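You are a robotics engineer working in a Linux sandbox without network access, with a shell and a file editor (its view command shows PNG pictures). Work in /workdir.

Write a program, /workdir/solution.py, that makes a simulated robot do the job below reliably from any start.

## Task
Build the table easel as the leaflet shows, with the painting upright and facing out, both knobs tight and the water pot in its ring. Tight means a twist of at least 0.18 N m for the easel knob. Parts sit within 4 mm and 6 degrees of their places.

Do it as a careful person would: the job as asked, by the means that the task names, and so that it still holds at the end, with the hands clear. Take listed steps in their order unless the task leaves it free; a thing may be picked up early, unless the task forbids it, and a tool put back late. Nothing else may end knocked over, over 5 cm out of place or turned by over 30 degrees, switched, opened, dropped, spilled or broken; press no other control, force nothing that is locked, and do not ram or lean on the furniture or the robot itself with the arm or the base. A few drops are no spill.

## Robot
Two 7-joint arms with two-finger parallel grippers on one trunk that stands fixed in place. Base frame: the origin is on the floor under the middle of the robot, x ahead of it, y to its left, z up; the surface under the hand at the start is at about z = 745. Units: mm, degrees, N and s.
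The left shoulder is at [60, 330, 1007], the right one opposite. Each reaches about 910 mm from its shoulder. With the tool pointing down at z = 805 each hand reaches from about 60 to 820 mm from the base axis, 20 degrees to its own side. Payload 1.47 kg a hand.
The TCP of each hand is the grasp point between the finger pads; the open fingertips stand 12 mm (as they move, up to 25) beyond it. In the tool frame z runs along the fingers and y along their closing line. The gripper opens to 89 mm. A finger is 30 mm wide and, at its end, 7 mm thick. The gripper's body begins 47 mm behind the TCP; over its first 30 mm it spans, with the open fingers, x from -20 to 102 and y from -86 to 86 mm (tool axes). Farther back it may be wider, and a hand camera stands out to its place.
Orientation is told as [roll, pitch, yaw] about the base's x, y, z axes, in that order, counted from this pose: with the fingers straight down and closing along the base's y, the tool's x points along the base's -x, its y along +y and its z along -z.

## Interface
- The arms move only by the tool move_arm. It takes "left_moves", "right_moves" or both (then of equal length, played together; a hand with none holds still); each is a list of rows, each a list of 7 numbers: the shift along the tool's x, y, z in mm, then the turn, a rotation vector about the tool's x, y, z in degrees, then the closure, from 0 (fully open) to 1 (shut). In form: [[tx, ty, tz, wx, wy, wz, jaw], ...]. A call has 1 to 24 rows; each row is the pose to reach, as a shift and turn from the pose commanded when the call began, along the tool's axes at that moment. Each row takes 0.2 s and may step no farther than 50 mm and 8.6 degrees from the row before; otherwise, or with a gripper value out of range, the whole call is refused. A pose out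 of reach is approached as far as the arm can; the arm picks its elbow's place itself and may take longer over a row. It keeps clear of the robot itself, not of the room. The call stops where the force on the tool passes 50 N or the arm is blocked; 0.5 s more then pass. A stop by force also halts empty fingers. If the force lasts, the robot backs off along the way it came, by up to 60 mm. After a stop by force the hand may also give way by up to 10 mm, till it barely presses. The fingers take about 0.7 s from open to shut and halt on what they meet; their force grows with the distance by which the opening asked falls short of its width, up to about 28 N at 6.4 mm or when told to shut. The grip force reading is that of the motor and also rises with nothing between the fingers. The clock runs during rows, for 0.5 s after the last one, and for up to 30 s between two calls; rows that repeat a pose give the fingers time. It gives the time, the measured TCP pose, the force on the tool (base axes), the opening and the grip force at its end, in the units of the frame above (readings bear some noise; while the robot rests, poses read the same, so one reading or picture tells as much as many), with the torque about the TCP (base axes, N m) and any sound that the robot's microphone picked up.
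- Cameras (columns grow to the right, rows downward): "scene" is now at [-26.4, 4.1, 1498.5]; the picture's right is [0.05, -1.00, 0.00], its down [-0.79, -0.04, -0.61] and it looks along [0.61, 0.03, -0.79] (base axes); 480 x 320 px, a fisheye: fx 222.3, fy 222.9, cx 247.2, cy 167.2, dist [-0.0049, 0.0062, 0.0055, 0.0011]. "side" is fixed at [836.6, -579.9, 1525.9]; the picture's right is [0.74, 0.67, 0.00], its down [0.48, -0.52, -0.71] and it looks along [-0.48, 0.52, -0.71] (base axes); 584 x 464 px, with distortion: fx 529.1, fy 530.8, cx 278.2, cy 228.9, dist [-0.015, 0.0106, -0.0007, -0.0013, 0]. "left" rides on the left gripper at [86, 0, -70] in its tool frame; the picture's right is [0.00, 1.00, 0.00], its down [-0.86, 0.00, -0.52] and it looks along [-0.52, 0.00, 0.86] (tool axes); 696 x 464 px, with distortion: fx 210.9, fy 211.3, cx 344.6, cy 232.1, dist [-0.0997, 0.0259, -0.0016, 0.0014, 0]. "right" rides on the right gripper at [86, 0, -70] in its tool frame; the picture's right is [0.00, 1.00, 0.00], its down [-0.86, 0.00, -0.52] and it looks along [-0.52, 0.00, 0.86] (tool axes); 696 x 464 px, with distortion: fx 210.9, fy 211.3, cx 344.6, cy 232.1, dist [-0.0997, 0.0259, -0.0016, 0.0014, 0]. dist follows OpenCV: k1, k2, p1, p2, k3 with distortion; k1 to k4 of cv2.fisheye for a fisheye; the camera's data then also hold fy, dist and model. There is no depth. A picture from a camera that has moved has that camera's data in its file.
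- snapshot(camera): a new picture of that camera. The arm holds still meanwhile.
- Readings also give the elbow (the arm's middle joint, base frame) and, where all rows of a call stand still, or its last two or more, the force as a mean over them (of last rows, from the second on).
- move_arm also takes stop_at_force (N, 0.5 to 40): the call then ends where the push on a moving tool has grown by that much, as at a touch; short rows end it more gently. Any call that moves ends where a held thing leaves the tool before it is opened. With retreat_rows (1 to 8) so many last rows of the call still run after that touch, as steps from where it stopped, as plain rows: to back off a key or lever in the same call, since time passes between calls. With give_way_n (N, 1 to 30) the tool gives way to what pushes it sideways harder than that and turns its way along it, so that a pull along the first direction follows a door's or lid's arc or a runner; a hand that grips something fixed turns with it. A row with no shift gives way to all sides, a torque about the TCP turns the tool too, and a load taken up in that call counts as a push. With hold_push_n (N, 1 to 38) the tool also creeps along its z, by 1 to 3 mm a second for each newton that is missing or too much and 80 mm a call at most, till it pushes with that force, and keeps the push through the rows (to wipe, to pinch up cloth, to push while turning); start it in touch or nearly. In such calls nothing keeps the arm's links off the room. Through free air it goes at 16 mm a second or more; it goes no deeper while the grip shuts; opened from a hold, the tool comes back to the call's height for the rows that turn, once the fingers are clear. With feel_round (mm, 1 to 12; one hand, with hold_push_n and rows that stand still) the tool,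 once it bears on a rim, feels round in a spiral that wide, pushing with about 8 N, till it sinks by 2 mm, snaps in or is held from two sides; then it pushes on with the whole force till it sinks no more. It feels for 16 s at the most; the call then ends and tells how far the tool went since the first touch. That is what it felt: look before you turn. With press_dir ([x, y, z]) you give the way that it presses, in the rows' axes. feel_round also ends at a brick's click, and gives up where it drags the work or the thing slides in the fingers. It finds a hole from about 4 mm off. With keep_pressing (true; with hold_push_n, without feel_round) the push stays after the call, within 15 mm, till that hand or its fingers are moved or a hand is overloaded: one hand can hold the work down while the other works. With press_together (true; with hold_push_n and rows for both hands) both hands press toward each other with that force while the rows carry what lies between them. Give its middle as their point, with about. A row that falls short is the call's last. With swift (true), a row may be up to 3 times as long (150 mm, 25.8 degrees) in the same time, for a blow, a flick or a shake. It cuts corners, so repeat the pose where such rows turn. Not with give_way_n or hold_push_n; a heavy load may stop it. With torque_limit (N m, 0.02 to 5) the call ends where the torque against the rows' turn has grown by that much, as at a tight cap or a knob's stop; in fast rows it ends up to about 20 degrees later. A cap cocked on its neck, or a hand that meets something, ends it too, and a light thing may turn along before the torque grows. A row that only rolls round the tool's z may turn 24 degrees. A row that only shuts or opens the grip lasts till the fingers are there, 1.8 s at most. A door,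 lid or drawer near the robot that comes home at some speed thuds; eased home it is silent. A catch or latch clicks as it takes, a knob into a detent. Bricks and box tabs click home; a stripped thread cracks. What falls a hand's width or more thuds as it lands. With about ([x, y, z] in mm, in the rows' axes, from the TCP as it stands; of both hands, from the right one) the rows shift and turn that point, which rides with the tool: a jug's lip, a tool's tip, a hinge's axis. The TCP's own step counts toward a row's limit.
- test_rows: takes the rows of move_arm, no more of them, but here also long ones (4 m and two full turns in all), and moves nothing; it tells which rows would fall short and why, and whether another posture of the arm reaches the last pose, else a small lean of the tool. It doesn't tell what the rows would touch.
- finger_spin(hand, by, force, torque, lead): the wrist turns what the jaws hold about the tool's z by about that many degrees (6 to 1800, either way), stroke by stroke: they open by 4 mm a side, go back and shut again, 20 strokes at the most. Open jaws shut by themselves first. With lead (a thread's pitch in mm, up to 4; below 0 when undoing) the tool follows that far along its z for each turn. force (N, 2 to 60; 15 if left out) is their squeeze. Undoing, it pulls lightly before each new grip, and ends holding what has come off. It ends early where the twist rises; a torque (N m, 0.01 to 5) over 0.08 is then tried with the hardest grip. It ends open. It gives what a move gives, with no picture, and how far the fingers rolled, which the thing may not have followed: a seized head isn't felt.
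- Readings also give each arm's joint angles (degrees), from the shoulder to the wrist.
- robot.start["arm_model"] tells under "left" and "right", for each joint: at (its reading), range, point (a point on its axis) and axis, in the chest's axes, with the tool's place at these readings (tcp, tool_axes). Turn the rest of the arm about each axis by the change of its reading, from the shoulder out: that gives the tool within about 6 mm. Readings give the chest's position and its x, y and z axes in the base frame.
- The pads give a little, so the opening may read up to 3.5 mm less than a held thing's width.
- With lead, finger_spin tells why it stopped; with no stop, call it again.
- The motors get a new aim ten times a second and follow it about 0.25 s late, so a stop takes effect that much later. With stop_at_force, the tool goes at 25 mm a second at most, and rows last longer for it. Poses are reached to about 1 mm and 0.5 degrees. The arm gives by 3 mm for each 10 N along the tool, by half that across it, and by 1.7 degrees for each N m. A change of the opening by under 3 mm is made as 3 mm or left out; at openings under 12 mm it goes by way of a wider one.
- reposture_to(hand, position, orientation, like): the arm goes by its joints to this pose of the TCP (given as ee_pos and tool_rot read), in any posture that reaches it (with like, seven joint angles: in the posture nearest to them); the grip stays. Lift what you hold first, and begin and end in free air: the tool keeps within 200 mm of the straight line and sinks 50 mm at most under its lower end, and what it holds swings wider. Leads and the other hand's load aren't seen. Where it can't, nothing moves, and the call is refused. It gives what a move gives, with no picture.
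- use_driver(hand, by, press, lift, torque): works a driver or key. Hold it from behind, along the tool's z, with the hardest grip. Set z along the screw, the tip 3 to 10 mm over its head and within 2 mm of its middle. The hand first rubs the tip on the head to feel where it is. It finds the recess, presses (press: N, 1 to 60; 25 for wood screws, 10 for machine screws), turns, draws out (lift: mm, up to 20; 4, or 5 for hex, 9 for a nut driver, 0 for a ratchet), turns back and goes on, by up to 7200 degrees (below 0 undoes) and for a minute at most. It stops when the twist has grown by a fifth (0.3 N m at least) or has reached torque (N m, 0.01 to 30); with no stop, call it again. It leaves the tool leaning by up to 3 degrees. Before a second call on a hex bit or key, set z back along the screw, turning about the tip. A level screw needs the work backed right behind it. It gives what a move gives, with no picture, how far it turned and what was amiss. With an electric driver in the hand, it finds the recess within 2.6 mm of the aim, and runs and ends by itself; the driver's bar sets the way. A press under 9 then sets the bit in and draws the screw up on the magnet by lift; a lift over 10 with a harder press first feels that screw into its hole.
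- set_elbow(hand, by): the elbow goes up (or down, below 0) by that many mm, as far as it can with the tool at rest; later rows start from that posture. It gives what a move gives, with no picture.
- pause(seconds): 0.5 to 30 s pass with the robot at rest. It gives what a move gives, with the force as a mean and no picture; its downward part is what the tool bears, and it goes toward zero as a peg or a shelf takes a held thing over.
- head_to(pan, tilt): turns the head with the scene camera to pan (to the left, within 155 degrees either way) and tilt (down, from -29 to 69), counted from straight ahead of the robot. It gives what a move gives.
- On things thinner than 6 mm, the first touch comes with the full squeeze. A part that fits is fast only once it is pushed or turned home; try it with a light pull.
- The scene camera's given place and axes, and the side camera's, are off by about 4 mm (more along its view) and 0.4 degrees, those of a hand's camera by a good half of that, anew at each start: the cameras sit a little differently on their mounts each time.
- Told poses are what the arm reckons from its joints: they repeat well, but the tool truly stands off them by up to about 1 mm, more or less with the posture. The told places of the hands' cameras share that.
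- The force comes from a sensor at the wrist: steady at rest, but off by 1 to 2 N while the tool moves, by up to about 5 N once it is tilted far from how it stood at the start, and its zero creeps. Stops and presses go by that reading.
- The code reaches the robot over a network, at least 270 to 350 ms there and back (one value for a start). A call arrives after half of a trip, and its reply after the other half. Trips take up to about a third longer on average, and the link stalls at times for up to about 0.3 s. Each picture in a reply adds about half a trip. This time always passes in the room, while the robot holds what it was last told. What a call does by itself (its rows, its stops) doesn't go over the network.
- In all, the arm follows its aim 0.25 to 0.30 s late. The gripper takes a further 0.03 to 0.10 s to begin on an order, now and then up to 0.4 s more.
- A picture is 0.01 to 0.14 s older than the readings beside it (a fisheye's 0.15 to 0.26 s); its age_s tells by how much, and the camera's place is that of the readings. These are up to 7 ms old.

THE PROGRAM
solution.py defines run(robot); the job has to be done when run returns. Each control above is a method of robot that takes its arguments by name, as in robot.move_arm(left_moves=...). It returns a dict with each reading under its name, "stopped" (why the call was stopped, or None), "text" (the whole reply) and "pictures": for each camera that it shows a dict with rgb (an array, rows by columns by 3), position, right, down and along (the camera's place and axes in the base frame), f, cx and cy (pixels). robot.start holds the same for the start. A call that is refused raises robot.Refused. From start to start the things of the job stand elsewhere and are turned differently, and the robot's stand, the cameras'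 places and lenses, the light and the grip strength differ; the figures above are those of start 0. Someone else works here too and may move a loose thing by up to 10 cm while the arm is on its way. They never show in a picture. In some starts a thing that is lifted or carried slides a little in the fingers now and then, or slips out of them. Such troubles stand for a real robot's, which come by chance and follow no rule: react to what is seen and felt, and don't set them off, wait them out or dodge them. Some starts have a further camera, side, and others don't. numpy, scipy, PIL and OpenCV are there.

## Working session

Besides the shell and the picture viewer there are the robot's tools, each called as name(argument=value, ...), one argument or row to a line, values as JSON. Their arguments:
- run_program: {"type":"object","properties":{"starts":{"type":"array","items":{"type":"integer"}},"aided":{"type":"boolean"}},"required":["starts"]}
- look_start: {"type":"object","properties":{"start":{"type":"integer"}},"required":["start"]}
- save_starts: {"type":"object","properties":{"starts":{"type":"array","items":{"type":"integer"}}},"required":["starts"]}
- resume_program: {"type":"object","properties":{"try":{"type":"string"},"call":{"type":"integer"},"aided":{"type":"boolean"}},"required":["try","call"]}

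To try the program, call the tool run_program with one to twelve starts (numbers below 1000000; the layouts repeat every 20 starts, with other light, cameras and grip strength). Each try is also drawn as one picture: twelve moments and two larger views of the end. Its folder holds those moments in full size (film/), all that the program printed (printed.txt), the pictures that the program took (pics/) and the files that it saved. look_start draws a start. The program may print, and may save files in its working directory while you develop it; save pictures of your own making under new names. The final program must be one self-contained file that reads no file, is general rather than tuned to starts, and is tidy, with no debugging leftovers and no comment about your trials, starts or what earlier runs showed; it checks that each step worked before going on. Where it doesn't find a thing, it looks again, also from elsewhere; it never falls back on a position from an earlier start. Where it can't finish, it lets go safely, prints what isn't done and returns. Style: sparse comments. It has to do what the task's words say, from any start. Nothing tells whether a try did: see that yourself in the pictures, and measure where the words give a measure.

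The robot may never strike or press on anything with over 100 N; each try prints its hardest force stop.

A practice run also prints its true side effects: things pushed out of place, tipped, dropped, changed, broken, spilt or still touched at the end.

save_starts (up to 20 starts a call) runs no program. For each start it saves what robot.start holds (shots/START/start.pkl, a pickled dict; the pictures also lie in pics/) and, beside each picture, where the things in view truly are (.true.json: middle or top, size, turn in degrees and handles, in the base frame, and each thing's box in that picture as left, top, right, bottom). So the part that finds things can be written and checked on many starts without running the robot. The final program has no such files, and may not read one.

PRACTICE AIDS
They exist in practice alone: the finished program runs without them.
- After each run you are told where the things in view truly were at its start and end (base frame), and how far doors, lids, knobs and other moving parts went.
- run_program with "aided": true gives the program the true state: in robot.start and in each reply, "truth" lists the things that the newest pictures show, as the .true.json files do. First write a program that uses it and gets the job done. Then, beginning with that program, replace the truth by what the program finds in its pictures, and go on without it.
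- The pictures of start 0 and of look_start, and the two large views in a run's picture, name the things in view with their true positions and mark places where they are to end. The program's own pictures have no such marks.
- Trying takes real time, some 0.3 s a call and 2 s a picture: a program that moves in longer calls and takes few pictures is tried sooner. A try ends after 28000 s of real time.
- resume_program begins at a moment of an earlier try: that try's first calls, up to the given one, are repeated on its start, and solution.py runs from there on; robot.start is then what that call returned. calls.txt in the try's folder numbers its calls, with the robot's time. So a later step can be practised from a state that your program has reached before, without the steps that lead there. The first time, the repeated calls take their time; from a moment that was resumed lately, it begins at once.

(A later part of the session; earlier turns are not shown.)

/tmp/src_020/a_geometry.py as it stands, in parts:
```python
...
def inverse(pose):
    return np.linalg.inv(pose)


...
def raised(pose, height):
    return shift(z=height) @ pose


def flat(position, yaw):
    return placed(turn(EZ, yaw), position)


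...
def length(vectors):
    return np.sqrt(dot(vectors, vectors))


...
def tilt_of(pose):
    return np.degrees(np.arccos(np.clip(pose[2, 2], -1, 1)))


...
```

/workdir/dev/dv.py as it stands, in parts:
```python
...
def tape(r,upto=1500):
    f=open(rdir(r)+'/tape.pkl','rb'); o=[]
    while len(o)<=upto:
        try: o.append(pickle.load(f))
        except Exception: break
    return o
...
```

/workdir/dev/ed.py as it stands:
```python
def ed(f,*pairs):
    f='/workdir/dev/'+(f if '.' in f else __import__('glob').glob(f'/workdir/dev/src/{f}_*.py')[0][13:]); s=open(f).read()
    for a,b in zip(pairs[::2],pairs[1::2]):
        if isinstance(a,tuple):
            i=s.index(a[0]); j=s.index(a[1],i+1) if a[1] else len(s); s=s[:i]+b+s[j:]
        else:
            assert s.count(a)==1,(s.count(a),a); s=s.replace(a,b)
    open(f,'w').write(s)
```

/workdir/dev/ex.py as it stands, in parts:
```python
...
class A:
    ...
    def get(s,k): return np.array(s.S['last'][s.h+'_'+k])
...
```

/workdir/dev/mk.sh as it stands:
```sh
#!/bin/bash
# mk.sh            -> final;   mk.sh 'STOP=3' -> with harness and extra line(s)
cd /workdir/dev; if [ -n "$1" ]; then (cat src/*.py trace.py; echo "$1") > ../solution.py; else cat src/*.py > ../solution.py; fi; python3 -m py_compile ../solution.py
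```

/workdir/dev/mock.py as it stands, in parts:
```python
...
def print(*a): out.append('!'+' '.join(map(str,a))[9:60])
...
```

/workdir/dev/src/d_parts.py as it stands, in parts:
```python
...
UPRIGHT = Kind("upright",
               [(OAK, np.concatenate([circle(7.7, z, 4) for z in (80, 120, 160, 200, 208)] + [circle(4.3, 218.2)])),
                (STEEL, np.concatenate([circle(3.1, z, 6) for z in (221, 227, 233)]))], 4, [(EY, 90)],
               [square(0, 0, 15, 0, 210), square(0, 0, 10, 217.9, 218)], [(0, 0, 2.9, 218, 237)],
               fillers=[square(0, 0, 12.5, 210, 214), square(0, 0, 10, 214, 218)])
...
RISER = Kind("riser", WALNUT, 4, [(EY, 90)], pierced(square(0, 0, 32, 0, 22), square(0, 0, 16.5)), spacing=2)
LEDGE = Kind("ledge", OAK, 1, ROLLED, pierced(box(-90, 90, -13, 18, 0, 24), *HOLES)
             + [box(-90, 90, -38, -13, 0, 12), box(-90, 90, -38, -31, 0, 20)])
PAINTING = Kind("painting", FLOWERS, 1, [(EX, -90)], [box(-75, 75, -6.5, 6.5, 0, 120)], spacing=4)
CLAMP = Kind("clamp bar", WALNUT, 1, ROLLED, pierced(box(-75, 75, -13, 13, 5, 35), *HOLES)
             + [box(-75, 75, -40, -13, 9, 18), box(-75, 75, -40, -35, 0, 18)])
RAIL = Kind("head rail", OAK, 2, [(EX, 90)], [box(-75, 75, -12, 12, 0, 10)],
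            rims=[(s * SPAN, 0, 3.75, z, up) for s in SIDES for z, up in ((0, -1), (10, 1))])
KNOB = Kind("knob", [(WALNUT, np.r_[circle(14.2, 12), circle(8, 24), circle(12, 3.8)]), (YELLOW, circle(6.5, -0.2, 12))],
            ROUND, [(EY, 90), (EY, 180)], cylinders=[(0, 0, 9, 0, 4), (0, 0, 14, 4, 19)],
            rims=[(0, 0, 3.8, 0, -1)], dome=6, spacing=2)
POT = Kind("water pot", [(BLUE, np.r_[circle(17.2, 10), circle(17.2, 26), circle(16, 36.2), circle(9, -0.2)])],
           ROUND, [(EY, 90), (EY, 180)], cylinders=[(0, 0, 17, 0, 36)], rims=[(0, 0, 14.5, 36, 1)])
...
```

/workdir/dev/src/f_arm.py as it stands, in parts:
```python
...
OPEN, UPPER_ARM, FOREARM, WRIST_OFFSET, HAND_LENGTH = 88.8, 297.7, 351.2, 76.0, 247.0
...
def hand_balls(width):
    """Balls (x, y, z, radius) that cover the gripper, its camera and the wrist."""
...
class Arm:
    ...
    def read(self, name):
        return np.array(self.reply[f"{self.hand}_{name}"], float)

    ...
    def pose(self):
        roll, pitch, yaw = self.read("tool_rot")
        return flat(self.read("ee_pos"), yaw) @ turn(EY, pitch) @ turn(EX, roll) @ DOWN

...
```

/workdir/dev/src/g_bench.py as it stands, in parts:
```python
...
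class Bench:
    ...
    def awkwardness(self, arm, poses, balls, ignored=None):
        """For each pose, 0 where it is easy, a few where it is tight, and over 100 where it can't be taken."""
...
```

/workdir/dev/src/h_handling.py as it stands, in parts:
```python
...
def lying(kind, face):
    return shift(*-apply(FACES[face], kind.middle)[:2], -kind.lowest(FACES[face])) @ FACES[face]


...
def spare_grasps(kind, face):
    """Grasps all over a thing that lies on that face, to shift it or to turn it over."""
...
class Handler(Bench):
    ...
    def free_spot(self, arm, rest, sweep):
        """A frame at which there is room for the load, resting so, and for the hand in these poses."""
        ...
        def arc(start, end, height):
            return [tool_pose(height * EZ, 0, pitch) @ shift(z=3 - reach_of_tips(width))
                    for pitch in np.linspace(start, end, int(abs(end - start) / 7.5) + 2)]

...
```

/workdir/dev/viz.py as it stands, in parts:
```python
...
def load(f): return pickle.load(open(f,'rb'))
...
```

```bash
cd /workdir/dev; cat > t.py <<'E'
from ed import ed
ed('h', '''        spot = self.free_spot(arm, lying(kind, face), arc(-32, 58, clear)[::3] if rolls else ())
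''','''        next_grasp = [lying(kind, face) @ grasp.pose for grasp in spare_grasps(kind, face)[:1]]
        spot = self.free_spot(arm, lying(kind, face), arc(-32, 58, clear)[::3] if rolls else next_grasp)
''', '''((20, 0), (10, 1))]
    return found
''', '''((20, 0), (10, 1))]
    return sorted(found, key=lambda grasp: grasp.cost)
''')
E
python3 t.py; (timeout 560 python3 -W ignore mock3.py 'range(0,112)' > m1.txt 2>&1 & timeout 560 python3 -W ignore mock3.py 'range(112,224)' > m2.txt 2>&1; wait); cat m1.txt m2.txt | grep -E "FAIL|!" | cut -c1-220; cat m1.txt m2.txt | wc -l
```

```text
5 clamp bar 5 [ 521. -311.  780.] FAIL ['r10/14*'] !there is no room to lay the clamp bar down. 12s
12 ledge 2 [377. 192. 765.] FAIL ['l11/0*'] !there is no room to lay the ledge down. 13s
13 clamp bar 5 [ 448. -114.  780.] FAIL ['r10/14*'] !there is no room to lay the clamp bar down. 15s
18 ledge 4 [432. 219. 781.] FAIL ['l10/30*'] !there is no room to lay the ledge down. 19s
19 clamp bar 2 [ 438. -171.  770.] FAIL ['r10/15*'] !there is no room to lay the clamp bar down. 15s
26 ledge 4 [511. 178. 781.] FAIL ['l10/30*'] !there is no room to lay the ledge down. 14s
32 ledge 4 [492. 215. 781.] FAIL ['l10/30*'] !there is no room to lay the ledge down. 12s
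33 clamp bar 5 [452. -67. 780.] FAIL ['r10/14*'] !there is no room to lay the clamp bar down. 15s
40 ledge 2 [421. 269. 765.] FAIL ['l10/14*'] !there is no room to lay the ledge down. 17s
41 clamp bar 2 [ 391. -276.  770.] FAIL ['r10/14*'] !there is no room to lay the clamp bar down. 17s
55 clamp bar 5 [ 479. -137.  780.] FAIL ['r11/14*'] !there is no room to lay the clamp bar down. 12s
61 clamp bar 2 [ 403. -148.  770.] FAIL ['l11/14*'] !there is no room to lay the clamp bar down. 18s
88 ledge 2 [385. 276. 765.] FAIL ['l11/15*'] !there is no room to lay the ledge down. 14s
89 clamp bar 5 [ 394. -251.  780.] FAIL ['r10/14*'] !there is no room to lay the clamp bar down. 13s
96 ledge 4 [486. 116. 781.] FAIL ['l10/14*'] !there is no room to lay the ledge down. 14s
103 clamp bar 2 [ 499. -266.  770.] FAIL ['r10/14*'] !there is no room to lay the clamp bar down. 12s
110 ledge 2 [436. 360. 765.] FAIL ['l10/14*'] !there is no room to lay the ledge down. 18s
131 clamp bar 2 [302. 174. 762.] FAIL ['l10/15*'] !there is no room to lay the clamp bar down. 14s
138 ledge 2 [357. 291. 765.] FAIL ['l10/15*'] !there is no room to lay the ledge down. 19s
139 clamp bar 2 [ 420. -149.  770.] FAIL ['r10/14*'] !there is no room to lay the clamp bar down. 16s
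145 clamp bar 2 [ 546. -254.  770.] FAIL ['r11/30*'] !there is no room to lay the clamp bar down. 12s
147 knob 0 [ 552. -116.  758.] FAIL ['r121/0*', 'r121/0*', 'r121/0*', 'r121/0*', 'r121/0*'] !no hand can get at the knob. 60s
153 clamp bar 5 [509. -25. 780.] FAIL ['r11/14*'] !there is no room to lay the clamp bar down. 15s
166 ledge 4 [425. 172. 781.] FAIL ['r11/14*'] !there is no room to lay the ledge down. 16s
167 clamp bar 5 [ 624. -207.  780.] FAIL ['r10/15*'] !there is no room to lay the clamp bar down. 11s
187 clamp bar 2 [ 578. -214.  770.] FAIL ['r10/15*'] !there is no room to lay the clamp bar down. 11s
194 ledge 4 [455. 270. 781.] FAIL ['l10/30*'] !there is no room to lay the ledge down. 13s
223 clamp bar 2 [ 540. -241.  770.] FAIL ['r10/14*'] !there is no room to lay the clamp bar down. 12s
34
```

```bash
cd /workdir/dev; cat > t.py <<'E'
from ed import ed
ed('h', ('    def free_spot(', '                if costs.min() < least:'), '''    def free_spot(self, arm, face, sweep):
        """A frame with room for the load on that face and for the hand in these poses; if it can be, for the next grasp."""
        rest, cover, hand = lying(arm.load.kind, face), self.cover(arm), hand_balls(min(arm.read("width") + 30, OPEN))
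        tool, regrasp = rest @ inverse(arm.hold), raised(rest @ spare_grasps(arm.load.kind, face)[0].pose, 6)
        best, least = None, 100
        for spot in self.spots:
            far = length(spot[:2] - [430, 0]) / 250 + length((spot - arm.load.middle)[:2]) / 400
            if far < least:
                frames = np.array([[flat(spot, yaw)] for yaw in range(0, 360, 30)])
                costs = (self.awkwardness(arm, frames @ [raised(tool, 12), raised(tool, 50)], cover).max(1) + far
                         + self.awkwardness(arm, frames @ [raised(pose, 6) for pose in (tool, *sweep)], hand).max(1)
                         + np.min([self.awkwardness(any_arm, frames[:, 0] @ regrasp, hand) for any_arm in self.arms],
                                  axis=0, initial=6))
''',
('        next_grasp = [', '        rest = spot @'), '''        spot = self.free_spot(arm, face, arc(-32, 58, clear)[::3] if rolls else ())
''', '(low + high) / 2) / 25', '(low + high) / 2) / 25 + abs(pitch) / 40')
E
python3 t.py; (timeout 560 python3 -W ignore mock3.py 'range(0,112)' > m1.txt 2>&1 & timeout 560 python3 -W ignore mock3.py 'range(112,224)' > m2.txt 2>&1; wait); cat m1.txt m2.txt | grep -E "FAIL|!" | cut -c1-220; cat m1.txt m2.txt | wc -l; head -8 m1.txt; python3 - <<'E'
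from dv import *
for k in (LEDGE,CLAMP,RAIL,UPRIGHT,KNOB,RISER,POT,PAINTING):
    print(k.name,[(len(g),)+((np.round(g[0].pose[:3,3]).astype(int).tolist(),round(180-tilt_of(lying(k,f)@g[0].pose)),round(g[0].width)) if g else ()) for f in range(6) for g in [spare_grasps(k,f)]])
E
```

```text
147 knob 0 [ 552. -116.  758.] FAIL ['r121/0*', 'r121/0*', 'r121/0*', 'r121/0*', 'r121/0*'] !no hand can get at the knob. 51s
8
9 water pot 1 [385.  -5. 762.] ok ['l8/14*', 'l0/0*', 'r1/25'] 4s
60 ledge 0 [476. 181. 765.] ok ['l1/0*', 'l3/0'] 2s
100 riser 1 [503. 105. 769.] ok ['l8/0*', 'l0/0*', 'l4/0'] 5s
104 head rail 0 [562.  63. 750.] ok ['r3/14*', 'r1/0'] 2s
ledge [(172, [0, -10, 27], 0, 56), (488, [10, -10, 22], 45, 56), (172, [15, -10, -3], 45, 56), (488, [-10, -10, 22], 45, 56), (356, [-13, 17, 12], 45, 24), (356, [-13, -37, 12], 45, 24)]
clamp bar [(188, [-13, -14, 33], 0, 53), (352, [-2, -14, 28], 45, 53), (188, [23, -14, 7], 45, 53), (352, [2, -14, 28], 45, 53), (340, [-25, 12, 20], 45, 30), (104, [-17, -44, 9], 15, 18)]
head rail [(72, [-13, 0, 26], 0, 24), (352, [30, 0, 10], 15, 24), (72, [19, 0, -19], 15, 24), (352, [-30, 0, 0], 15, 24), (156, [-30, 18, 5], 45, 10), (156, [-30, -18, 5], 45, 10)]
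upright [(488, [-17, 0, 123], 75, 15), (176, [19, 0, 119], 0, 15), (480, [17, 0, 114], 75, 15), (176, [-19, 0, 119], 0, 15), (176, [0, 19, 119], 0, 15), (176, [0, -19, 119], 0, 15)]
knob [(56, [0, 0, 30], 0, 28), (72, [18, 0, 12], 0, 28), (56, [0, 0, -5], 0, 28), (72, [-18, 0, 12], 0, 28), (72, [0, 18, 12], 0, 28), (72, [0, -18, 12], 0, 28)]
riser [(56, [0, 0, 29], 0, 32), (88, [18, 0, 11], 0, 32), (56, [0, 0, -7], 0, 32), (88, [-18, 0, 11], 0, 32), (88, [0, 18, 11], 0, 22), (88, [0, -18, 11], 0, 22)]
water pot [(88, [0, 0, 35], 0, 34), (88, [17, 0, 18], 0, 34), (88, [0, 0, 1], 0, 34), (88, [-17, 0, 18], 0, 34), (88, [0, 17, 18], 0, 36), (88, [0, -17, 18], 0, 36)]
painting [(392, [-13, 0, 93], 0, 13), (368, [-4, 0, 91], 60, 13), (392, [-21, 0, 29], 30, 13), (368, [4, 0, 91], 60, 13), (0,), (0,)]
```

```bash
cd /workdir/dev; (timeout 500 python3 -W ignore mock.py 'range(0,10)' > m1.txt 2>&1 & timeout 500 python3 -W ignore mock.py 'range(10,20)' > m2.txt 2>&1; wait); cat m1.txt m2.txt | cut -c1-200; ./mk.sh 'STOP=99; MAXT=2200; MAXR=4500; DROP={UPRIGHT:.5,RISER:.2,LEDGE:.5,CLAMP:.7,RAIL:.6,KNOB:.3,POT:.5}'
```

```text
2 kn:r0/0*,r0/0
3 kn:r0/0*,r1/0
10 kn:l1/0*,r0/0
16 kn:r0/15*,l0/0
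```

run_program(
  starts=[46,48,49,54,57,40,50,53],
  aided=true,
)

```text
start 46: the program ran to its end; ended at 1089 s after 585 calls; force stops 0; side effects: none; picture: runs/021_start46/film.png
truly, at the start (base frame, mm): easel base middle [464.0, 4.0, 759.0], turned -88.0 degrees; easel upright middle [567.0, 297.0, 872.0], turned -93.0 degrees; riser block middle [550.0, 356.0, 762.0], turned 85.0 degrees; easel upright middle [564.0, 227.0, 872.0], turned -93.0 degrees; riser block middle [541.0, 154.0, 764.0], turned 118.0 degrees; canvas ledge middle [411.0, 235.0, 765.0], turned -93.0 degrees; flower painting middle [570.0, -260.0, 813.0], turned -90.0 degrees; clamp bar middle [472.0, -291.0, 773.0], turned -89.0 degrees; head rail middle [329.0, 239.0, 766.0], turned -93.0 degrees; blue water pot middle [370.0, -228.0, 771.0], turned 105.0 degrees; easel knob middle [297.0, -283.0, 759.0], turned -88.0 degrees; easel knob middle [445.0, -402.0, 757.0], turned -77.0 degrees; easel parts board middle [449.0, 233.0, 761.0], turned -93.0 degrees; easel fittings board middle [460.0, -260.0, 758.0], turned -90.0 degrees
truly, at the end (base frame, mm): easel base middle [464.0, 4.0, 759.0], turned -88.0 degrees; easel upright middle [478.0, 60.0, 870.0], turned 91.0 degrees; riser block middle [477.0, 60.0, 784.0], turned -88.0 degrees; easel upright middle [481.0, -50.0, 870.0], turned 92.0 degrees; riser block middle [480.0, -50.0, 784.0], turned 2.0 degrees; canvas ledge middle [468.0, 5.0, 807.0], turned -88.0 degrees; flower painting middle [455.0, 6.0, 867.0], turned -88.0 degrees; clamp bar middle [467.0, 5.0, 937.0], turned -88.0 degrees; head rail middle [481.0, 5.0, 972.0], turned -87.0 degrees; blue water pot middle [403.0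, 2.0, 769.0], turned -25.0 degrees; easel knob middle [483.0, -50.0, 989.0], turned -17.0 degrees; easel knob middle [479.0, 60.0, 989.0], turned -82.0 degrees
61 the upright slipped out of the fingers.
180 the ledge slipped out of the fingers.
509 the water pot slipped out of the fingers.
583 The easel is built.
steps 11

start 48: the program ran to its end; ended at 1528 s after 781 calls; force stops 0; side effects: ea ledge was dropped, not set down; ea clamp was dropped, not set down; picture: runs/021_start48/film.png
truly, at the start (base frame, mm): easel base middle [399.0, -72.0, 759.0], turned 103.0 degrees; easel upright middle [575.0, 240.0, 872.0], turned -90.0 degrees; riser block middle [565.0, 300.0, 761.0], turned 76.0 degrees; easel upright middle [575.0, 170.0, 872.0], turned -90.0 degrees; riser block middle [388.0, 115.0, 764.0], turned 99.0 degrees; canvas ledge middle [419.0, 240.0, 765.0], turned -82.0 degrees; flower painting middle [570.0, -310.0, 813.0], turned -90.0 degrees; clamp bar middle [481.0, -310.0, 773.0], turned -90.0 degrees; head rail middle [340.0, 170.0, 766.0], turned -90.0 degrees; blue water pot middle [374.0, -256.0, 771.0], turned -170.0 degrees; easel knob middle [291.0, -338.0, 757.0], turned 11.0 degrees; easel knob middle [513.0, -459.0, 757.0], turned 61.0 degrees; easel parts board middle [460.0, 170.0, 761.0], turned -90.0 degrees; easel fittings board middle [460.0, -310.0, 758.0], turned -90.0 degrees
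truly, at the end (base frame, mm): easel base middle [399.0, -71.0, 759.0], turned 104.0 degrees; easel upright middle [398.0, -128.0, 870.0], turned -168.0 degrees; riser block middle [398.0, -128.0, 784.0], turned -77.0 degrees; easel upright middle [372.0, -21.0, 870.0], turned 103.0 degrees; riser block middle [372.0, -21.0, 784.0], turned 104.0 degrees; canvas ledge middle [395.0, -72.0, 807.0], turned 104.0 degrees; flower painting middle [407.0, -70.0, 867.0], turned 104.0 degrees; clamp bar middle [398.0, -71.0, 937.0], turned 103.0 degrees; head rail middle [384.0, -74.0, 972.0], turned -77.0 degrees; blue water pot middle [374.0, -256.0, 771.0], turned -170.0 degrees; easel knob middle [397.0, -128.0, 989.0], turned 105.0 degrees; easel knob middle [399.0, 170.0, 765.0], turned 123.0 degrees; easel parts board middle [460.0, 170.0, 761.0], turned -90.0 degrees; easel leaflet middle [778.0, 35.0, 878.0], turned -91.0 degrees
59 the upright slipped out of the fingers.
67 the upright is no longer where it was.
89 the upright is no longer where it was.
125 the upright slipped out of the fingers.
148 the upright is no longer where it was.
206 the upright is no longer where it was.
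224 no upright is to be seen.
244 no upright is to be seen.
304 the upright does not go into its socket.
322 the upright does not go into its socket.
363 the riser has moved.
382 the riser slipped out of the fingers.
456 the ledge slipped out of the fingers.
524 the clamp bar slipped out of the fingers.
728 the knob slipped out of the fingers.
756 the right hand is held up on its way.
758 the right hand is held up on its way.
760 the right hand is held up on its way.
762 the right hand is held up on its way.
764 the right hand is held up on its way.
766 the right hand is held up on its way.
768 the right hand is held up on its way.
770 the right hand is held up on its way.
772 the right hand is held up on its way.
774 the right hand is held up on its way.
776 the right hand is held up on its way.
778 the right hand is held up on its way.
778 Stopped, as the right hand is held up on its way. Not in place: water pot, knob.
steps 10

start 49: the program ran to its end; ended at 1701 s after 804 calls; force stops 0; side effects: none; picture: runs/021_start49/film.png
truly, at the start (base frame, mm): easel base middle [483.0, 73.0, 759.0], turned -95.0 degrees; easel upright middle [575.0, 390.0, 872.0], turned -90.0 degrees; riser block middle [488.0, 484.0, 756.0], turned -107.0 degrees; easel upright middle [575.0, 320.0, 872.0], turned -90.0 degrees; riser block middle [513.0, 271.0, 764.0], turned 8.0 degrees; canvas ledge middle [423.0, 348.0, 765.0], turned 87.0 degrees; flower painting middle [570.0, -160.0, 813.0], turned -90.0 degrees; clamp bar middle [508.0, -230.0, 772.0], turned 92.0 degrees; head rail middle [340.0, 320.0, 766.0], turned -90.0 degrees; blue water pot middle [485.0, -92.0, 771.0], turned 51.0 degrees; easel knob middle [392.0, -304.0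, 757.0], turned -106.0 degrees; easel knob middle [638.0, -281.0, 757.0], turned -137.0 degrees; easel fittings board middle [460.0, -160.0, 758.0], turned -90.0 degrees; easel parts board middle [460.0, 320.0, 761.0], turned -90.0 degrees
truly, at the end (base frame, mm): easel base middle [483.0, 73.0, 759.0], turned -95.0 degrees; easel upright middle [493.0, 18.0, 870.0], turned 85.0 degrees; riser block middle [502.0, 127.0, 784.0], turned -5.0 degrees; easel upright middle [503.0, 127.0, 870.0], turned 174.0 degrees; riser block middle [492.0, 17.0, 784.0], turned 176.0 degrees; canvas ledge middle [487.0, 73.0, 807.0], turned -95.0 degrees; flower painting middle [475.0, 76.0, 867.0], turned -95.0 degrees; clamp bar middle [485.0, 74.0, 937.0], turned -95.0 degrees; head rail middle [498.0, 72.0, 972.0], turned 86.0 degrees; blue water pot middle [422.0, 79.0, 769.0], turned -75.0 degrees; easel knob middle [503.0, 127.0, 989.0], turned 81.0 degrees; easel knob middle [494.0, 18.0, 989.0], turned -11.0 degrees; easel parts board middle [460.0, 321.0, 761.0], turned -90.0 degrees
61 the upright slipped out of the fingers.
65 the upright is no longer where it was.
134 the upright is no longer where it was.
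164 the upright has moved.
170 the upright has moved.
185 the upright slipped out of the fingers.
225 the fingers missed the riser.
349 the clamp bar slipped out of the fingers.
715 the water pot slipped out of the fingers.
801 The easel is built.
steps 11

start 54: the program ran to its end; ended at 548 s after 275 calls; force stops 0; side effects: none; picture: runs/021_start54/film.png
truly, at the start (base frame, mm): easel base middle [411.0, 32.0, 759.0], turned -101.0 degrees; easel upright middle [575.0, 340.0, 872.0], turned -90.0 degrees; riser block middle [514.0, 417.0, 756.0], turned 102.0 degrees; easel upright middle [575.0, 270.0, 872.0], turned -90.0 degrees; riser block middle [552.0, 222.0, 764.0], turned -98.0 degrees; canvas ledge middle [439.0, 271.0, 765.0], turned -94.0 degrees; flower painting middle [570.0, -210.0, 813.0], turned -90.0 degrees; clamp bar middle [481.0, -210.0, 773.0], turned -90.0 degrees; head rail middle [340.0, 270.0, 766.0], turned -90.0 degrees; blue water pot middle [327.0, -161.0, 771.0], turned -146.0 degrees; easel knob middle [458.0, -359.0, 757.0], turned -96.0 degrees; easel knob middle [290.0, -245.0, 757.0], turned -41.0 degrees; easel parts board middle [460.0, 270.0, 761.0], turned -90.0 degrees; easel fittings board middle [460.0, -210.0, 758.0], turned -90.0 degrees
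truly, at the end (base frame, mm): easel base middle [411.0, 31.0, 759.0], turned -101.0 degrees; easel upright middle [436.0, 82.0, 870.0], turned -101.0 degrees; riser block middle [414.0, -25.0, 784.0], turned -102.0 degrees; easel upright middle [414.0, -26.0, 870.0], turned 169.0 degrees; riser block middle [436.0, 82.0, 784.0], turned -102.0 degrees; canvas ledge middle [299.0, -53.0, 763.0], turned -48.0 degrees; flower painting middle [570.0, -210.0, 813.0], turned -90.0 degrees; clamp bar middle [481.0, -210.0, 773.0], turned -90.0 degrees; head rail middle [340.0, 270.0, 766.0], turned -90.0 degrees; blue water pot middle [327.0, -161.0, 771.0], turned -146.0 degrees; easel knob middle [458.0, -359.0, 757.0], turned -96.0 degrees; easel knob middle [290.0, -245.0, 757.0], turned -41.0 degrees; easel fittings board middle [460.0, -210.0, 758.0], turned -90.0 degrees
61 the upright has slid in the fingers.
138 the riser slipped out of the fingers.
229 the ledge slipped out of the fingers.
243 the left hand is held up on its way.
245 the left hand is held up on its way.
247 the left hand is held up on its way.
249 the left hand is held up on its way.
251 the left hand is held up on its way.
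253 the left hand is held up on its way.
255 the left hand is held up on its way.
257 the left hand is held up on its way.
259 the left hand is held up on its way.
261 the left hand is held up on its way.
263 the left hand is held up on its way.
265 the left hand is held up on its way.
267 the left hand is held up on its way.
267 Stopped, as the left hand is held up on its way. Not in place: painting, ledge, clamp bar, head rail, water po
steps 5

start 57: the program ran to its end; ended at 1070 s after 568 calls; force stops 0; side effects: none; picture: runs/021_start57/film.png
truly, at the start (base frame, mm): easel base middle [488.0, -26.0, 759.0], turned 78.0 degrees; easel upright middle [564.0, 343.0, 872.0], turned -73.0 degrees; riser block middle [512.0, 285.0, 764.0], turned -74.0 degrees; easel upright middle [584.0, 276.0, 872.0], turned -73.0 degrees; riser block middle [587.0, 195.0, 764.0], turned -74.0 degrees; canvas ledge middle [435.0, 235.0, 765.0], turned 117.0 degrees; flower painting middle [570.0, -260.0, 813.0], turned -90.0 degrees; clamp bar middle [482.0, -302.0, 773.0], turned 76.0 degrees; head rail middle [359.0, 209.0, 766.0], turned -73.0 degrees; blue water pot middle [325.0, -223.0, 771.0], turned -67.0 degrees; easel knob middle [385.0, -425.0, 757.0], turned 89.0 degrees; easel knob middle [639.0, -308.0, 757.0], turned -13.0 degrees; easel parts board middle [474.0, 243.0, 761.0], turned -73.0 degrees; easel fittings board middle [460.0, -260.0, 758.0], turned -90.0 degrees; easel leaflet middle [781.0, 52.0, 878.0], turned -91.0 degrees
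truly, at the end (base frame, mm): easel base middle [488.0, -26.0, 759.0], turned 78.0 degrees; easel upright middle [486.0, 30.0, 870.0], turned -12.0 degrees; riser block middle [486.0, 30.0, 784.0], turned -103.0 degrees; easel upright middle [463.0, -77.0, 870.0], turned -102.0 degrees; riser block middle [462.0, -77.0, 784.0], turned -102.0 degrees; canvas ledge middle [484.0, -26.0, 807.0], turned 78.0 degrees; flower painting middle [498.0, -27.0, 867.0], turned 78.0 degrees; clamp bar middle [488.0, -27.0, 937.0], turned 78.0 degrees; head rail middle [474.0, -24.0, 972.0], turned -101.0 degrees; blue water pot middle [548.0, -40.0, 769.0], turned 58.0 degrees; easel knob middle [486.0, 30.0, 989.0], turned 71.0 degrees; easel knob middle [463.0, -77.0, 989.0], turned -90.0 degrees
212 the clamp bar slipped out of the fingers.
499 the water pot slipped out of the fingers.
567 The easel is built.
steps 11

start 40: the program ran to its end; ended at 293 s after 139 calls; force stops 5, the hardest at 50 N; side effects: none; picture: runs/021_start40/film.png
truly, at the start (base frame, mm): easel base middle [444.0, -14.0, 759.0], turned 176.0 degrees; easel upright middle [525.0, 290.0, 872.0], turned -90.0 degrees; riser block middle [524.0, 339.0, 764.0], turned -116.0 degrees; easel upright middle [525.0, 220.0, 872.0], turned -90.0 degrees; riser block middle [500.0, 145.0, 764.0], turned -39.0 degrees; canvas ledge middle [408.0, 277.0, 765.0], turned -180.0 degrees; flower painting middle [520.0, -260.0, 813.0], turned -90.0 degrees; clamp bar middle [403.0, -378.0, 767.0], turned 86.0 degrees; head rail middle [290.0, 221.0, 766.0], turned -90.0 degrees; blue water pot middle [367.0, -207.0, 771.0], turned 101.0 degrees; easel knob middle [489.0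, -377.0, 765.0], turned -10.0 degrees; easel knob middle [272.0, -422.0, 757.0], turned -166.0 degrees; easel fittings board middle [410.0, -260.0, 758.0], turned -90.0 degrees; easel parts board middle [410.0, 221.0, 761.0], turned -90.0 degrees
truly, at the end (base frame, mm): easel base middle [444.0, -14.0, 759.0], turned 176.0 degrees; easel upright middle [388.0, -24.0, 870.0], turned 176.0 degrees; riser block middle [524.0, 339.0, 764.0], turned -116.0 degrees; easel upright middle [351.0, -39.0, 864.0], turned 46.0 degrees; riser block middle [500.0, 145.0, 764.0], turned -39.0 degrees; canvas ledge middle [408.0, 277.0, 765.0], turned -180.0 degrees; flower painting middle [520.0, -260.0, 813.0], turned -90.0 degrees; clamp bar middle [403.0, -378.0, 767.0], turned 86.0 degrees; head rail middle [290.0, 221.0, 766.0], turned -90.0 degrees; blue water pot middle [367.0, -207.0, 771.0], turned 101.0 degrees; easel knob middle [489.0, -377.0, 765.0], turned -10.0 degrees; easel knob middle [272.0, -422.0, 757.0], turned -166.0 degrees; yellow t-shirt middle [555.0, -586.0, 773.0], its own corners (two of the hem, then the upper outer ends) [[492.0, -568.0, 747.0], [521.0, -655.0, 747.0], [551.0, -682.0, 746.0], [511.0, -504.0, 746.0]], the middle of its top edge [655.0, -607.0, 747.0], 20% lying open; easel fittings board middle [410.0, -260.0, 758.0], turned -90.0 degrees
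91 the left hand met something on its way.
95 the left hand met something on its way.
98 the left hand met something on its way.
101 the left hand met something on its way.
104 the left hand met something on its way.
107 the left hand met something on its way.
110 the left hand met something on its way.
113 the left hand met something on its way.
116 the left hand met something on its way.
119 the left hand met something on its way.
122 the left hand met something on its way.
125 the left hand met something on its way.
128 the left hand met something on its way.
131 the left hand met something on its way.
131 Stopped, as the left hand met something on its way. Not in place: upright, painting, ledge, clamp bar, head ra
steps 2

start 50: the program ran to its end; ended at 524 s after 279 calls; force stops 0; side effects: none; picture: runs/021_start50/film.png
truly, at the start (base frame, mm): easel base middle [428.0, 86.0, 759.0], turned 119.0 degrees; easel upright middle [532.0, 405.0, 872.0], turned -94.0 degrees; riser block middle [465.0, 474.0, 760.0], turned 83.0 degrees; easel upright middle [527.0, 336.0, 872.0], turned -94.0 degrees; riser block middle [512.0, 283.0, 764.0], turned -7.0 degrees; canvas ledge middle [374.0, 347.0, 765.0], turned -94.0 degrees; flower painting middle [520.0, -160.0, 813.0], turned -90.0 degrees; clamp bar middle [431.0, -160.0, 773.0], turned -90.0 degrees; head rail middle [293.0, 353.0, 766.0], turned -94.0 degrees; blue water pot middle [355.0, -137.0, 771.0], turned 48.0 degrees; easel knob middle [377.0, -310.0, 757.0], turned 68.0 degrees; easel knob middle [221.0, -243.0, 757.0], turned -89.0 degrees; easel fittings board middle [410.0, -160.0, 758.0], turned -90.0 degrees; easel parts board middle [412.0, 344.0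, 761.0], turned -94.0 degrees
truly, at the end (base frame, mm): easel base middle [428.0, 86.0, 759.0], turned 119.0 degrees; easel upright middle [389.0, 128.0, 870.0], turned -62.0 degrees; riser block middle [390.0, 128.0, 784.0], turned -63.0 degrees; easel upright middle [442.0, 31.0, 870.0], turned -62.0 degrees; riser block middle [442.0, 31.0, 784.0], turned 27.0 degrees; canvas ledge middle [425.0, 84.0, 807.0], turned 118.0 degrees; flower painting middle [431.0, 90.0, 874.0], turned 119.0 degrees; clamp bar middle [430.0, -160.0, 773.0], turned -90.0 degrees; head rail middle [293.0, 353.0, 766.0], turned -94.0 degrees; blue water pot middle [355.0, -137.0, 771.0], turned 48.0 degrees; easel knob middle [377.0, -310.0, 757.0], turned 68.0 degrees; easel knob middle [221.0, -243.0, 757.0], turned -89.0 degrees; easel parts board middle [412.0, 344.0, 761.0], turned -94.0 degrees; yellow t-shirt middle [555.0, -486.0, 773.0], its own corners (two of the hem, then the upper outer ends) [[492.0, -468.0, 747.0], [521.0, -555.0, 747.0], [551.0, -582.0, 746.0], [511.0, -404.0, 746.0]], the middle of its top edge [655.0, -507.0, 747.0], 20% lying open
198 the painting is not seen on its seat.
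206 the painting has moved.
212 the painting has moved.
218 the painting has moved.
224 the painting has moved.
230 the painting has moved.
236 the painting has moved.
242 the painting has moved.
248 the painting has moved.
254 the painting has moved.
260 the painting has moved.
266 the painting has moved.
272 the painting has moved.
278 the painting has moved.
278 Stopped, as the painting has moved. Not in place: painting, clamp bar, head rail, water pot, knob, knob.
steps 6

start 53: the program ran to its end; ended at 1590 s after 537 calls; force stops 0; side effects: none; picture: runs/021_start53/film.png
truly, at the start (base frame, mm): easel base middle [494.0, 87.0, 759.0], turned -102.0 degrees; easel upright middle [545.0, 449.0, 872.0], turned -79.0 degrees; riser block middle [367.0, 480.0, 761.0], turned -150.0 degrees; easel upright middle [558.0, 381.0, 872.0], turned -79.0 degrees; riser block middle [518.0, 313.0, 764.0], turned 63.0 degrees; canvas ledge middle [408.0, 350.0, 765.0], turned -79.0 degrees; flower painting middle [560.0, -166.0, 813.0], turned -89.0 degrees; clamp bar middle [440.0, -256.0, 770.0], turned -127.0 degrees; head rail middle [328.0, 334.0, 766.0], turned -79.0 degrees; blue water pot middle [364.0, -101.0, 771.0], turned -89.0 degrees; easel knob middle [640.0, -187.0, 757.0], turned 43.0 degrees; easel knob middle [331.0, -258.0, 765.0], turned -75.0 degrees; easel parts board middle [446.0, 358.0, 761.0], turned -79.0 degrees; easel fittings board middle [450.0, -169.0, 758.0], turned -89.0 degrees; easel leaflet middle [780.0, 165.0, 878.0], turned -101.0 degrees
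truly, at the end (base frame, mm): easel base middle [494.0, 87.0, 759.0], turned -102.0 degrees; easel upright middle [519.0, 139.0, 870.0], turned 168.0 degrees; riser block middle [519.0, 139.0, 784.0], turned 168.0 degrees; easel upright middle [497.0, 31.0, 870.0], turned -102.0 degrees; riser block middle [497.0, 31.0, 784.0], turned -12.0 degrees; canvas ledge middle [498.0, 87.0, 807.0], turned -102.0 degrees; flower painting middle [486.0, 90.0, 867.0], turned -101.0 degrees; clamp bar middle [505.0, -43.0, 767.0], turned -30.0 degrees; head rail middle [328.0, 334.0, 766.0], turned -79.0 degrees; blue water pot middle [364.0, -101.0, 771.0], turned -89.0 degrees; easel knob middle [645.0, -183.0, 757.0], turned 46.0 degrees; easel knob middle [331.0, -259.0, 765.0], turned -75.0 degrees; easel parts board middle [446.0, 358.0, 761.0], turned -79.0 degrees
60 the upright slipped out of the fingers.
99 the upright slipped out of the fingers.
242 the clamp bar slipped out of the fingers.
250 the clamp bar is no longer where it was.
278 the clamp bar is no longer where it was.
300 the clamp bar is no longer where it was.
324 the clamp bar is no longer where it was.
347 the clamp bar is no longer where it was.
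370 the clamp bar is no longer where it was.
394 the clamp bar is no longer where it was.
427 the clamp bar has moved.
431 the clamp bar is no longer where it was.
455 the clamp bar is no longer where it was.
478 the clamp bar is no longer where it was.
501 the clamp bar is no longer where it was.
535 the clamp bar slipped out of the fingers.
535 Stopped, as the clamp bar slipped out of the fingers. Not in place: clamp bar, head rail, water pot, knob, kno
steps 7
```

```bash
cd /workdir; ./lg 21_40 78 99 fj | cut -c1-170; echo; ./lg 21_50 180 207 m | cut -c1-140
```

```text
78 l 22 [526 220.5 1022.5] [-0.1 0.1 -88.2] F [0.2 0.3 0.6] Mz 0 w 40.7 J [0 72 105] 
80 l 1 [526 220.5 1013.5] [0 0.1 -87.8] F [0.2 0.2 0.5] Mz 0.02 w 40.7 J [0 70 105] 
81 l 11 {5} [526.6 220.4 957.7] [-0.1 0.1 -87.7] F [0.2 0.2 0.5] Mz -0.01 w 40.7 J [0 62 106] 
82 l 1 [526.5 220.4 957.9] [-0.1 0.1 -87.8] F [0 0.3 0.7] Mz 0 w 15.2 J [0 62 106] 
84 l 7 [526.6 220.4 1040.2] [-0.1 0.1 -87.7] F [0.2 0.4 -0.2] Mz 0 w 15.2 J [0 75 105] 
85 HELD 0.67/0.70 TRUE d[0.4 0.7 -0.1] y-88 t0
86 l 13 [505.1 14.2 1009.2] [0.3 0 -166.2] F [0.2 0.1 0.3] Mz 0 w 15.2 J [-9 73 55] 
86 DROP upright [505.4 13.8 922.9]
87 l 4 [505.1 14.6 1008.7] [-0.1 0.1 -166.1] F [0.2 0.3 0.3] Mz 0.01 w 20 J [-9 73 55] 
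88 l 1 [505.5 14.1 1013.1] [0.1 0.4 -166.1] F [0.1 0.1 6.5] Mz -0.02 w 5.5 J [-9 74 55] 
89 l 4 [502.3 -32.9 1013.5] [-0.5 0.8 175.8] F [0.1 2.4 17] Mz 0.03 w 5.9 J [-14 77 44] 
90 l 9 {8} [500.7 -32.5 1041.7] [0.1 0 175.6] F [0 0.3 -0.1] Mz 0 w 5.2 J [-13 81 43] 
91 HELD SLID [-9.8 -0.1 10.5][0 -0.1 0] 0.73/0.70 TRUE d[8.8 -0.2 45.8] y-169 t1
91 !! Held up: the left hand met something on its way.
92 l 24 [350.9 -38.3 1041.7] [0.1 -0.2 30] F [0 0.2 0.1] Mz 0.01 w 5.2 J [3 75 -101] 
93 l 3 [352.9 -42.7 985.2] [-0.5 -0.7 30] F [-1.5 1.8 30.1] Mz -0.01 w 5.5 J [0 65 -97] 
94 l 9 {8} [351.4 -38.6 1009.5] [0.2 0 30] F [0.1 0.1 -0.1] Mz 0 w 5.2 J [2 70 -100] 
95 HELD 0.64/0.70 TRUE d[-7.4 -4.6 45.6] y45 t0
95 !! Held up: the left hand met something on its way.
96 l 4 [350.8 -38.9 985.2] [0.3 0.1 30.1] F [0 0.2 0] Mz 0.01 w 5.2 J [0 66 -98] stopped in row 4 (left hand): the force on the tool passed its limit at 50 N (the reading
97 l 9 {8} [350.8 -39.1 1025.4] [0.3 0.1 30.1] F [0 0 -0.1] Mz 0 w 5.2 J [2 72 -100] 
98 HELD 0.60/0.70 TRUE d[-7.2 -5 45.6] y45 t0
98 !! Held up: the left hand met something on its way.
99 l 2 [353.8 -43.2 985.3] [-0.6 -0.5 30.1] F [0 2 28.9] Mz -0.01 w 5.2 J [0 65 -97] 

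182 r 11 {5} [519.2 -160.1 861.9] [0.1 -0.4 89.7] w 38.7 
186 HELD 0.73/0.68 TRUE d[0.1 0.7 -1.1] y-90 t0
189 HELD 0.69/0.68 TRUE d[0.9 -1.2 -1.1] y118 t1
189 BASE True [1.7 -1.3 -0][0 0 0] 0.74 41 TRUE d[1.1 2.8 1.4] y119 t0
192 r 10 {2.5} [435.9 93.1 924] [0.1 -0.1 -61.2] w 12.8 
193 r 12 {4.0} [436.1 93.3 923.2] [0.3 -0.4 -61.2] w 12.8 TOUCH
198 BASE True [-0.5 1.3 -0.1][0 0 0.1] 0.77 278 TRUE d[0.2 1.8 1.3] y119 t0
198 ACCEPT? [12.5 -6.8 17.7] t0.9 merits 0.16 0.44 TRUE d[4.2 15.8 12] y119 t4
198 !! Held up: the painting is not seen on its seat.
198 PLAN 2.2 left g0 [0.6 -0.7 0 118.3] True
200 r set_ 0 {'hand': 'right', 'by': 300} [249.8 -530.3 1059.4] [-0.1 0 179.9] w 89 
204 LOCATE [0.3 -7.6 13.8] painting [435.5 98.2 899.8] y118.7 t2.6 m0.27 TRUE d[4.5 8.2 25.8] y119 t4
204 ACCEPT? [5.7 -3.4 31.5] t2.6 merits 0.32 0.27 TRUE d[4.5 8.2 25.8] y119 t4
204 PLAN 1.8 left g0 [0.8 -2.5 0 118.7] True
206 !! Held up: the painting hasd.
206 PLAN 1.8 left g0 [0.9 -2.5 0 118.6] True
```

```bash
cd /workdir/dev; cat > t.py <<'E'
from dv import *
for r,ii in (('21_40',range(88,92)),('21_48',range(753,757)),('21_54',range(240,244))):
  for i in ii:
    n,k,q=tape(r)[i]
    if n=='snapshot': continue
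    h='left' if 'left_moves' in k else 'right'
    print(r,i,len(k.get(h+'_moves',())),q[h+'_ee_pos'],q[h+'_tool_rot'],q[h+'_elbow'],q[h+'_joint angles'],q['stopped'],[l[:330] for l in q['text'].split('\n') if not l.startswith(('left_','right_','t:','chest','head','truth'))][:2])
  tape.cache_clear()
print(tape('21_40')[0][2]['arm_model']['left']['range'])
E
python3 t.py
```

```text
21_40 88 1 [505.5, 14.1, 1013.1] [0.1, 0.4, -166.1] [177.0, 289.0, 1278.1] [5.4, 15.7, 34.9, 92.8, -9.5, 74.2, 55.7] None ["left joints allow a turn about the tool's z of: [260.0, -120.0]"]
21_40 89 4 [502.3, -32.9, 1013.5] [-0.5, 0.8, 175.8] [202.0, 272.2, 1261.9] [10.2, 22.4, 37.2, 85.0, -14.6, 77.0, 44.4] None ["left joints allow a turn about the tool's z of: [240.0, -140.0]"]
21_40 90 9 [500.7, -32.5, 1041.7] [0.1, 0.0, 175.6] [201.0, 270.9, 1262.1] [10.7, 22.3, 37.3, 80.3, -13.3, 81.9, 43.4] None ["left joints allow a turn about the tool's z of: [240.0, -140.0]"]
21_48 753 1 [381.3, 179.4, 780.7] [0.2, 58.2, 150.1] [168.9, -79.9, 1126.9] [62.4, 56.7, 21.0, 78.0, -70.6, 88.9, 138.6] None ["right joints allow a turn about the tool's z of: [40.0, -310.0]"]
21_48 754 3 [370.3, 186.3, 795.5] [0.3, 58.1, 150.2] [162.8, -79.9, 1132.2] [63.5, 55.7, 21.4, 77.2, -69.6, 90.6, 137.7] None ['right hand out of reach, approached as far as the arm can: row 2 (row 2: the arm would meet the other arm; short by 15.0 mm and 0.0 degrees)', "right joints allow a turn about the tool's z of: [30.0, -310.0]"]
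21_48 755 24 [370.3, 186.3, 795.5] [0.2, 58.2, 150.2] [162.8, -79.9, 1132.2] [63.6, 55.7, 21.4, 77.2, -69.6, 90.6, 137.7] None ['right hand out of reach, approached as far as the arm can: row 1 (row 1: the arm would meet the other arm; short by 33.0 mm and 0.0 degrees)', "right joints allow a turn about the tool's z of: [30.0, -310.0]"]
21_48 756 24 [370.3, 186.3, 795.5] [0.3, 58.2, 150.2] [162.8, -79.9, 1132.2] [63.5, 55.7, 21.4, 77.2, -69.6, 90.6, 137.7] None ['right hand out of reach, approached as far as the arm can: row 1 (row 1: the arm would meet the other arm; short by 33.0 mm and 0.0 degrees)', "right joints allow a turn about the tool's z of: [30.0, -310.0]"]
21_54 240 7 [440.2, 263.9, 859.5] [0.6, -14.2, 80.0] [86.0, 317.1, 1303.1] [4.2, -4.8, 12.0, 141.7, -18.1, 46.6, -70.9] None ["left joints allow a turn about the tool's z of: [100.0, -240.0]"]
21_54 242 24 [305.1, -54.4, 933.9] [-43.6, 41.1, 157.8] [-55.0, 177.2, 1235.0] [-38.2, -35.5, 109.7, 117.3, -23.2, 67.8, 77.7] None ['left hand out of reach, approached as far as the arm can: row 21 (row 21: the arm would meet the other arm; short by 11.0 mm and 3.0 degrees)', "left joints allow a turn about the tool's z of: [80.0, -10.0]"]
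21_54 243 10 [305.0, -54.3, 934.0] [-43.7, 41.0, 157.7] [-55.0, 177.2, 1235.0] [-38.1, -35.5, 109.6, 117.3, -23.2, 67.8, 77.6] None ['left hand out of reach, approached as far as the arm can: row 1 (row 1: the arm would meet the other arm; short by 19.0 mm and 5.0 degrees)', "left joints allow a turn about the tool's z of: [80.0, -10.0]"]
[[-175.0, 175.0], [-116.0, 118.0], [-175.0, 175.0], [-3.0, 181.0], [-175.0, 175.0], [-95.0, 178.0], [-175.0, 175.0]]
```

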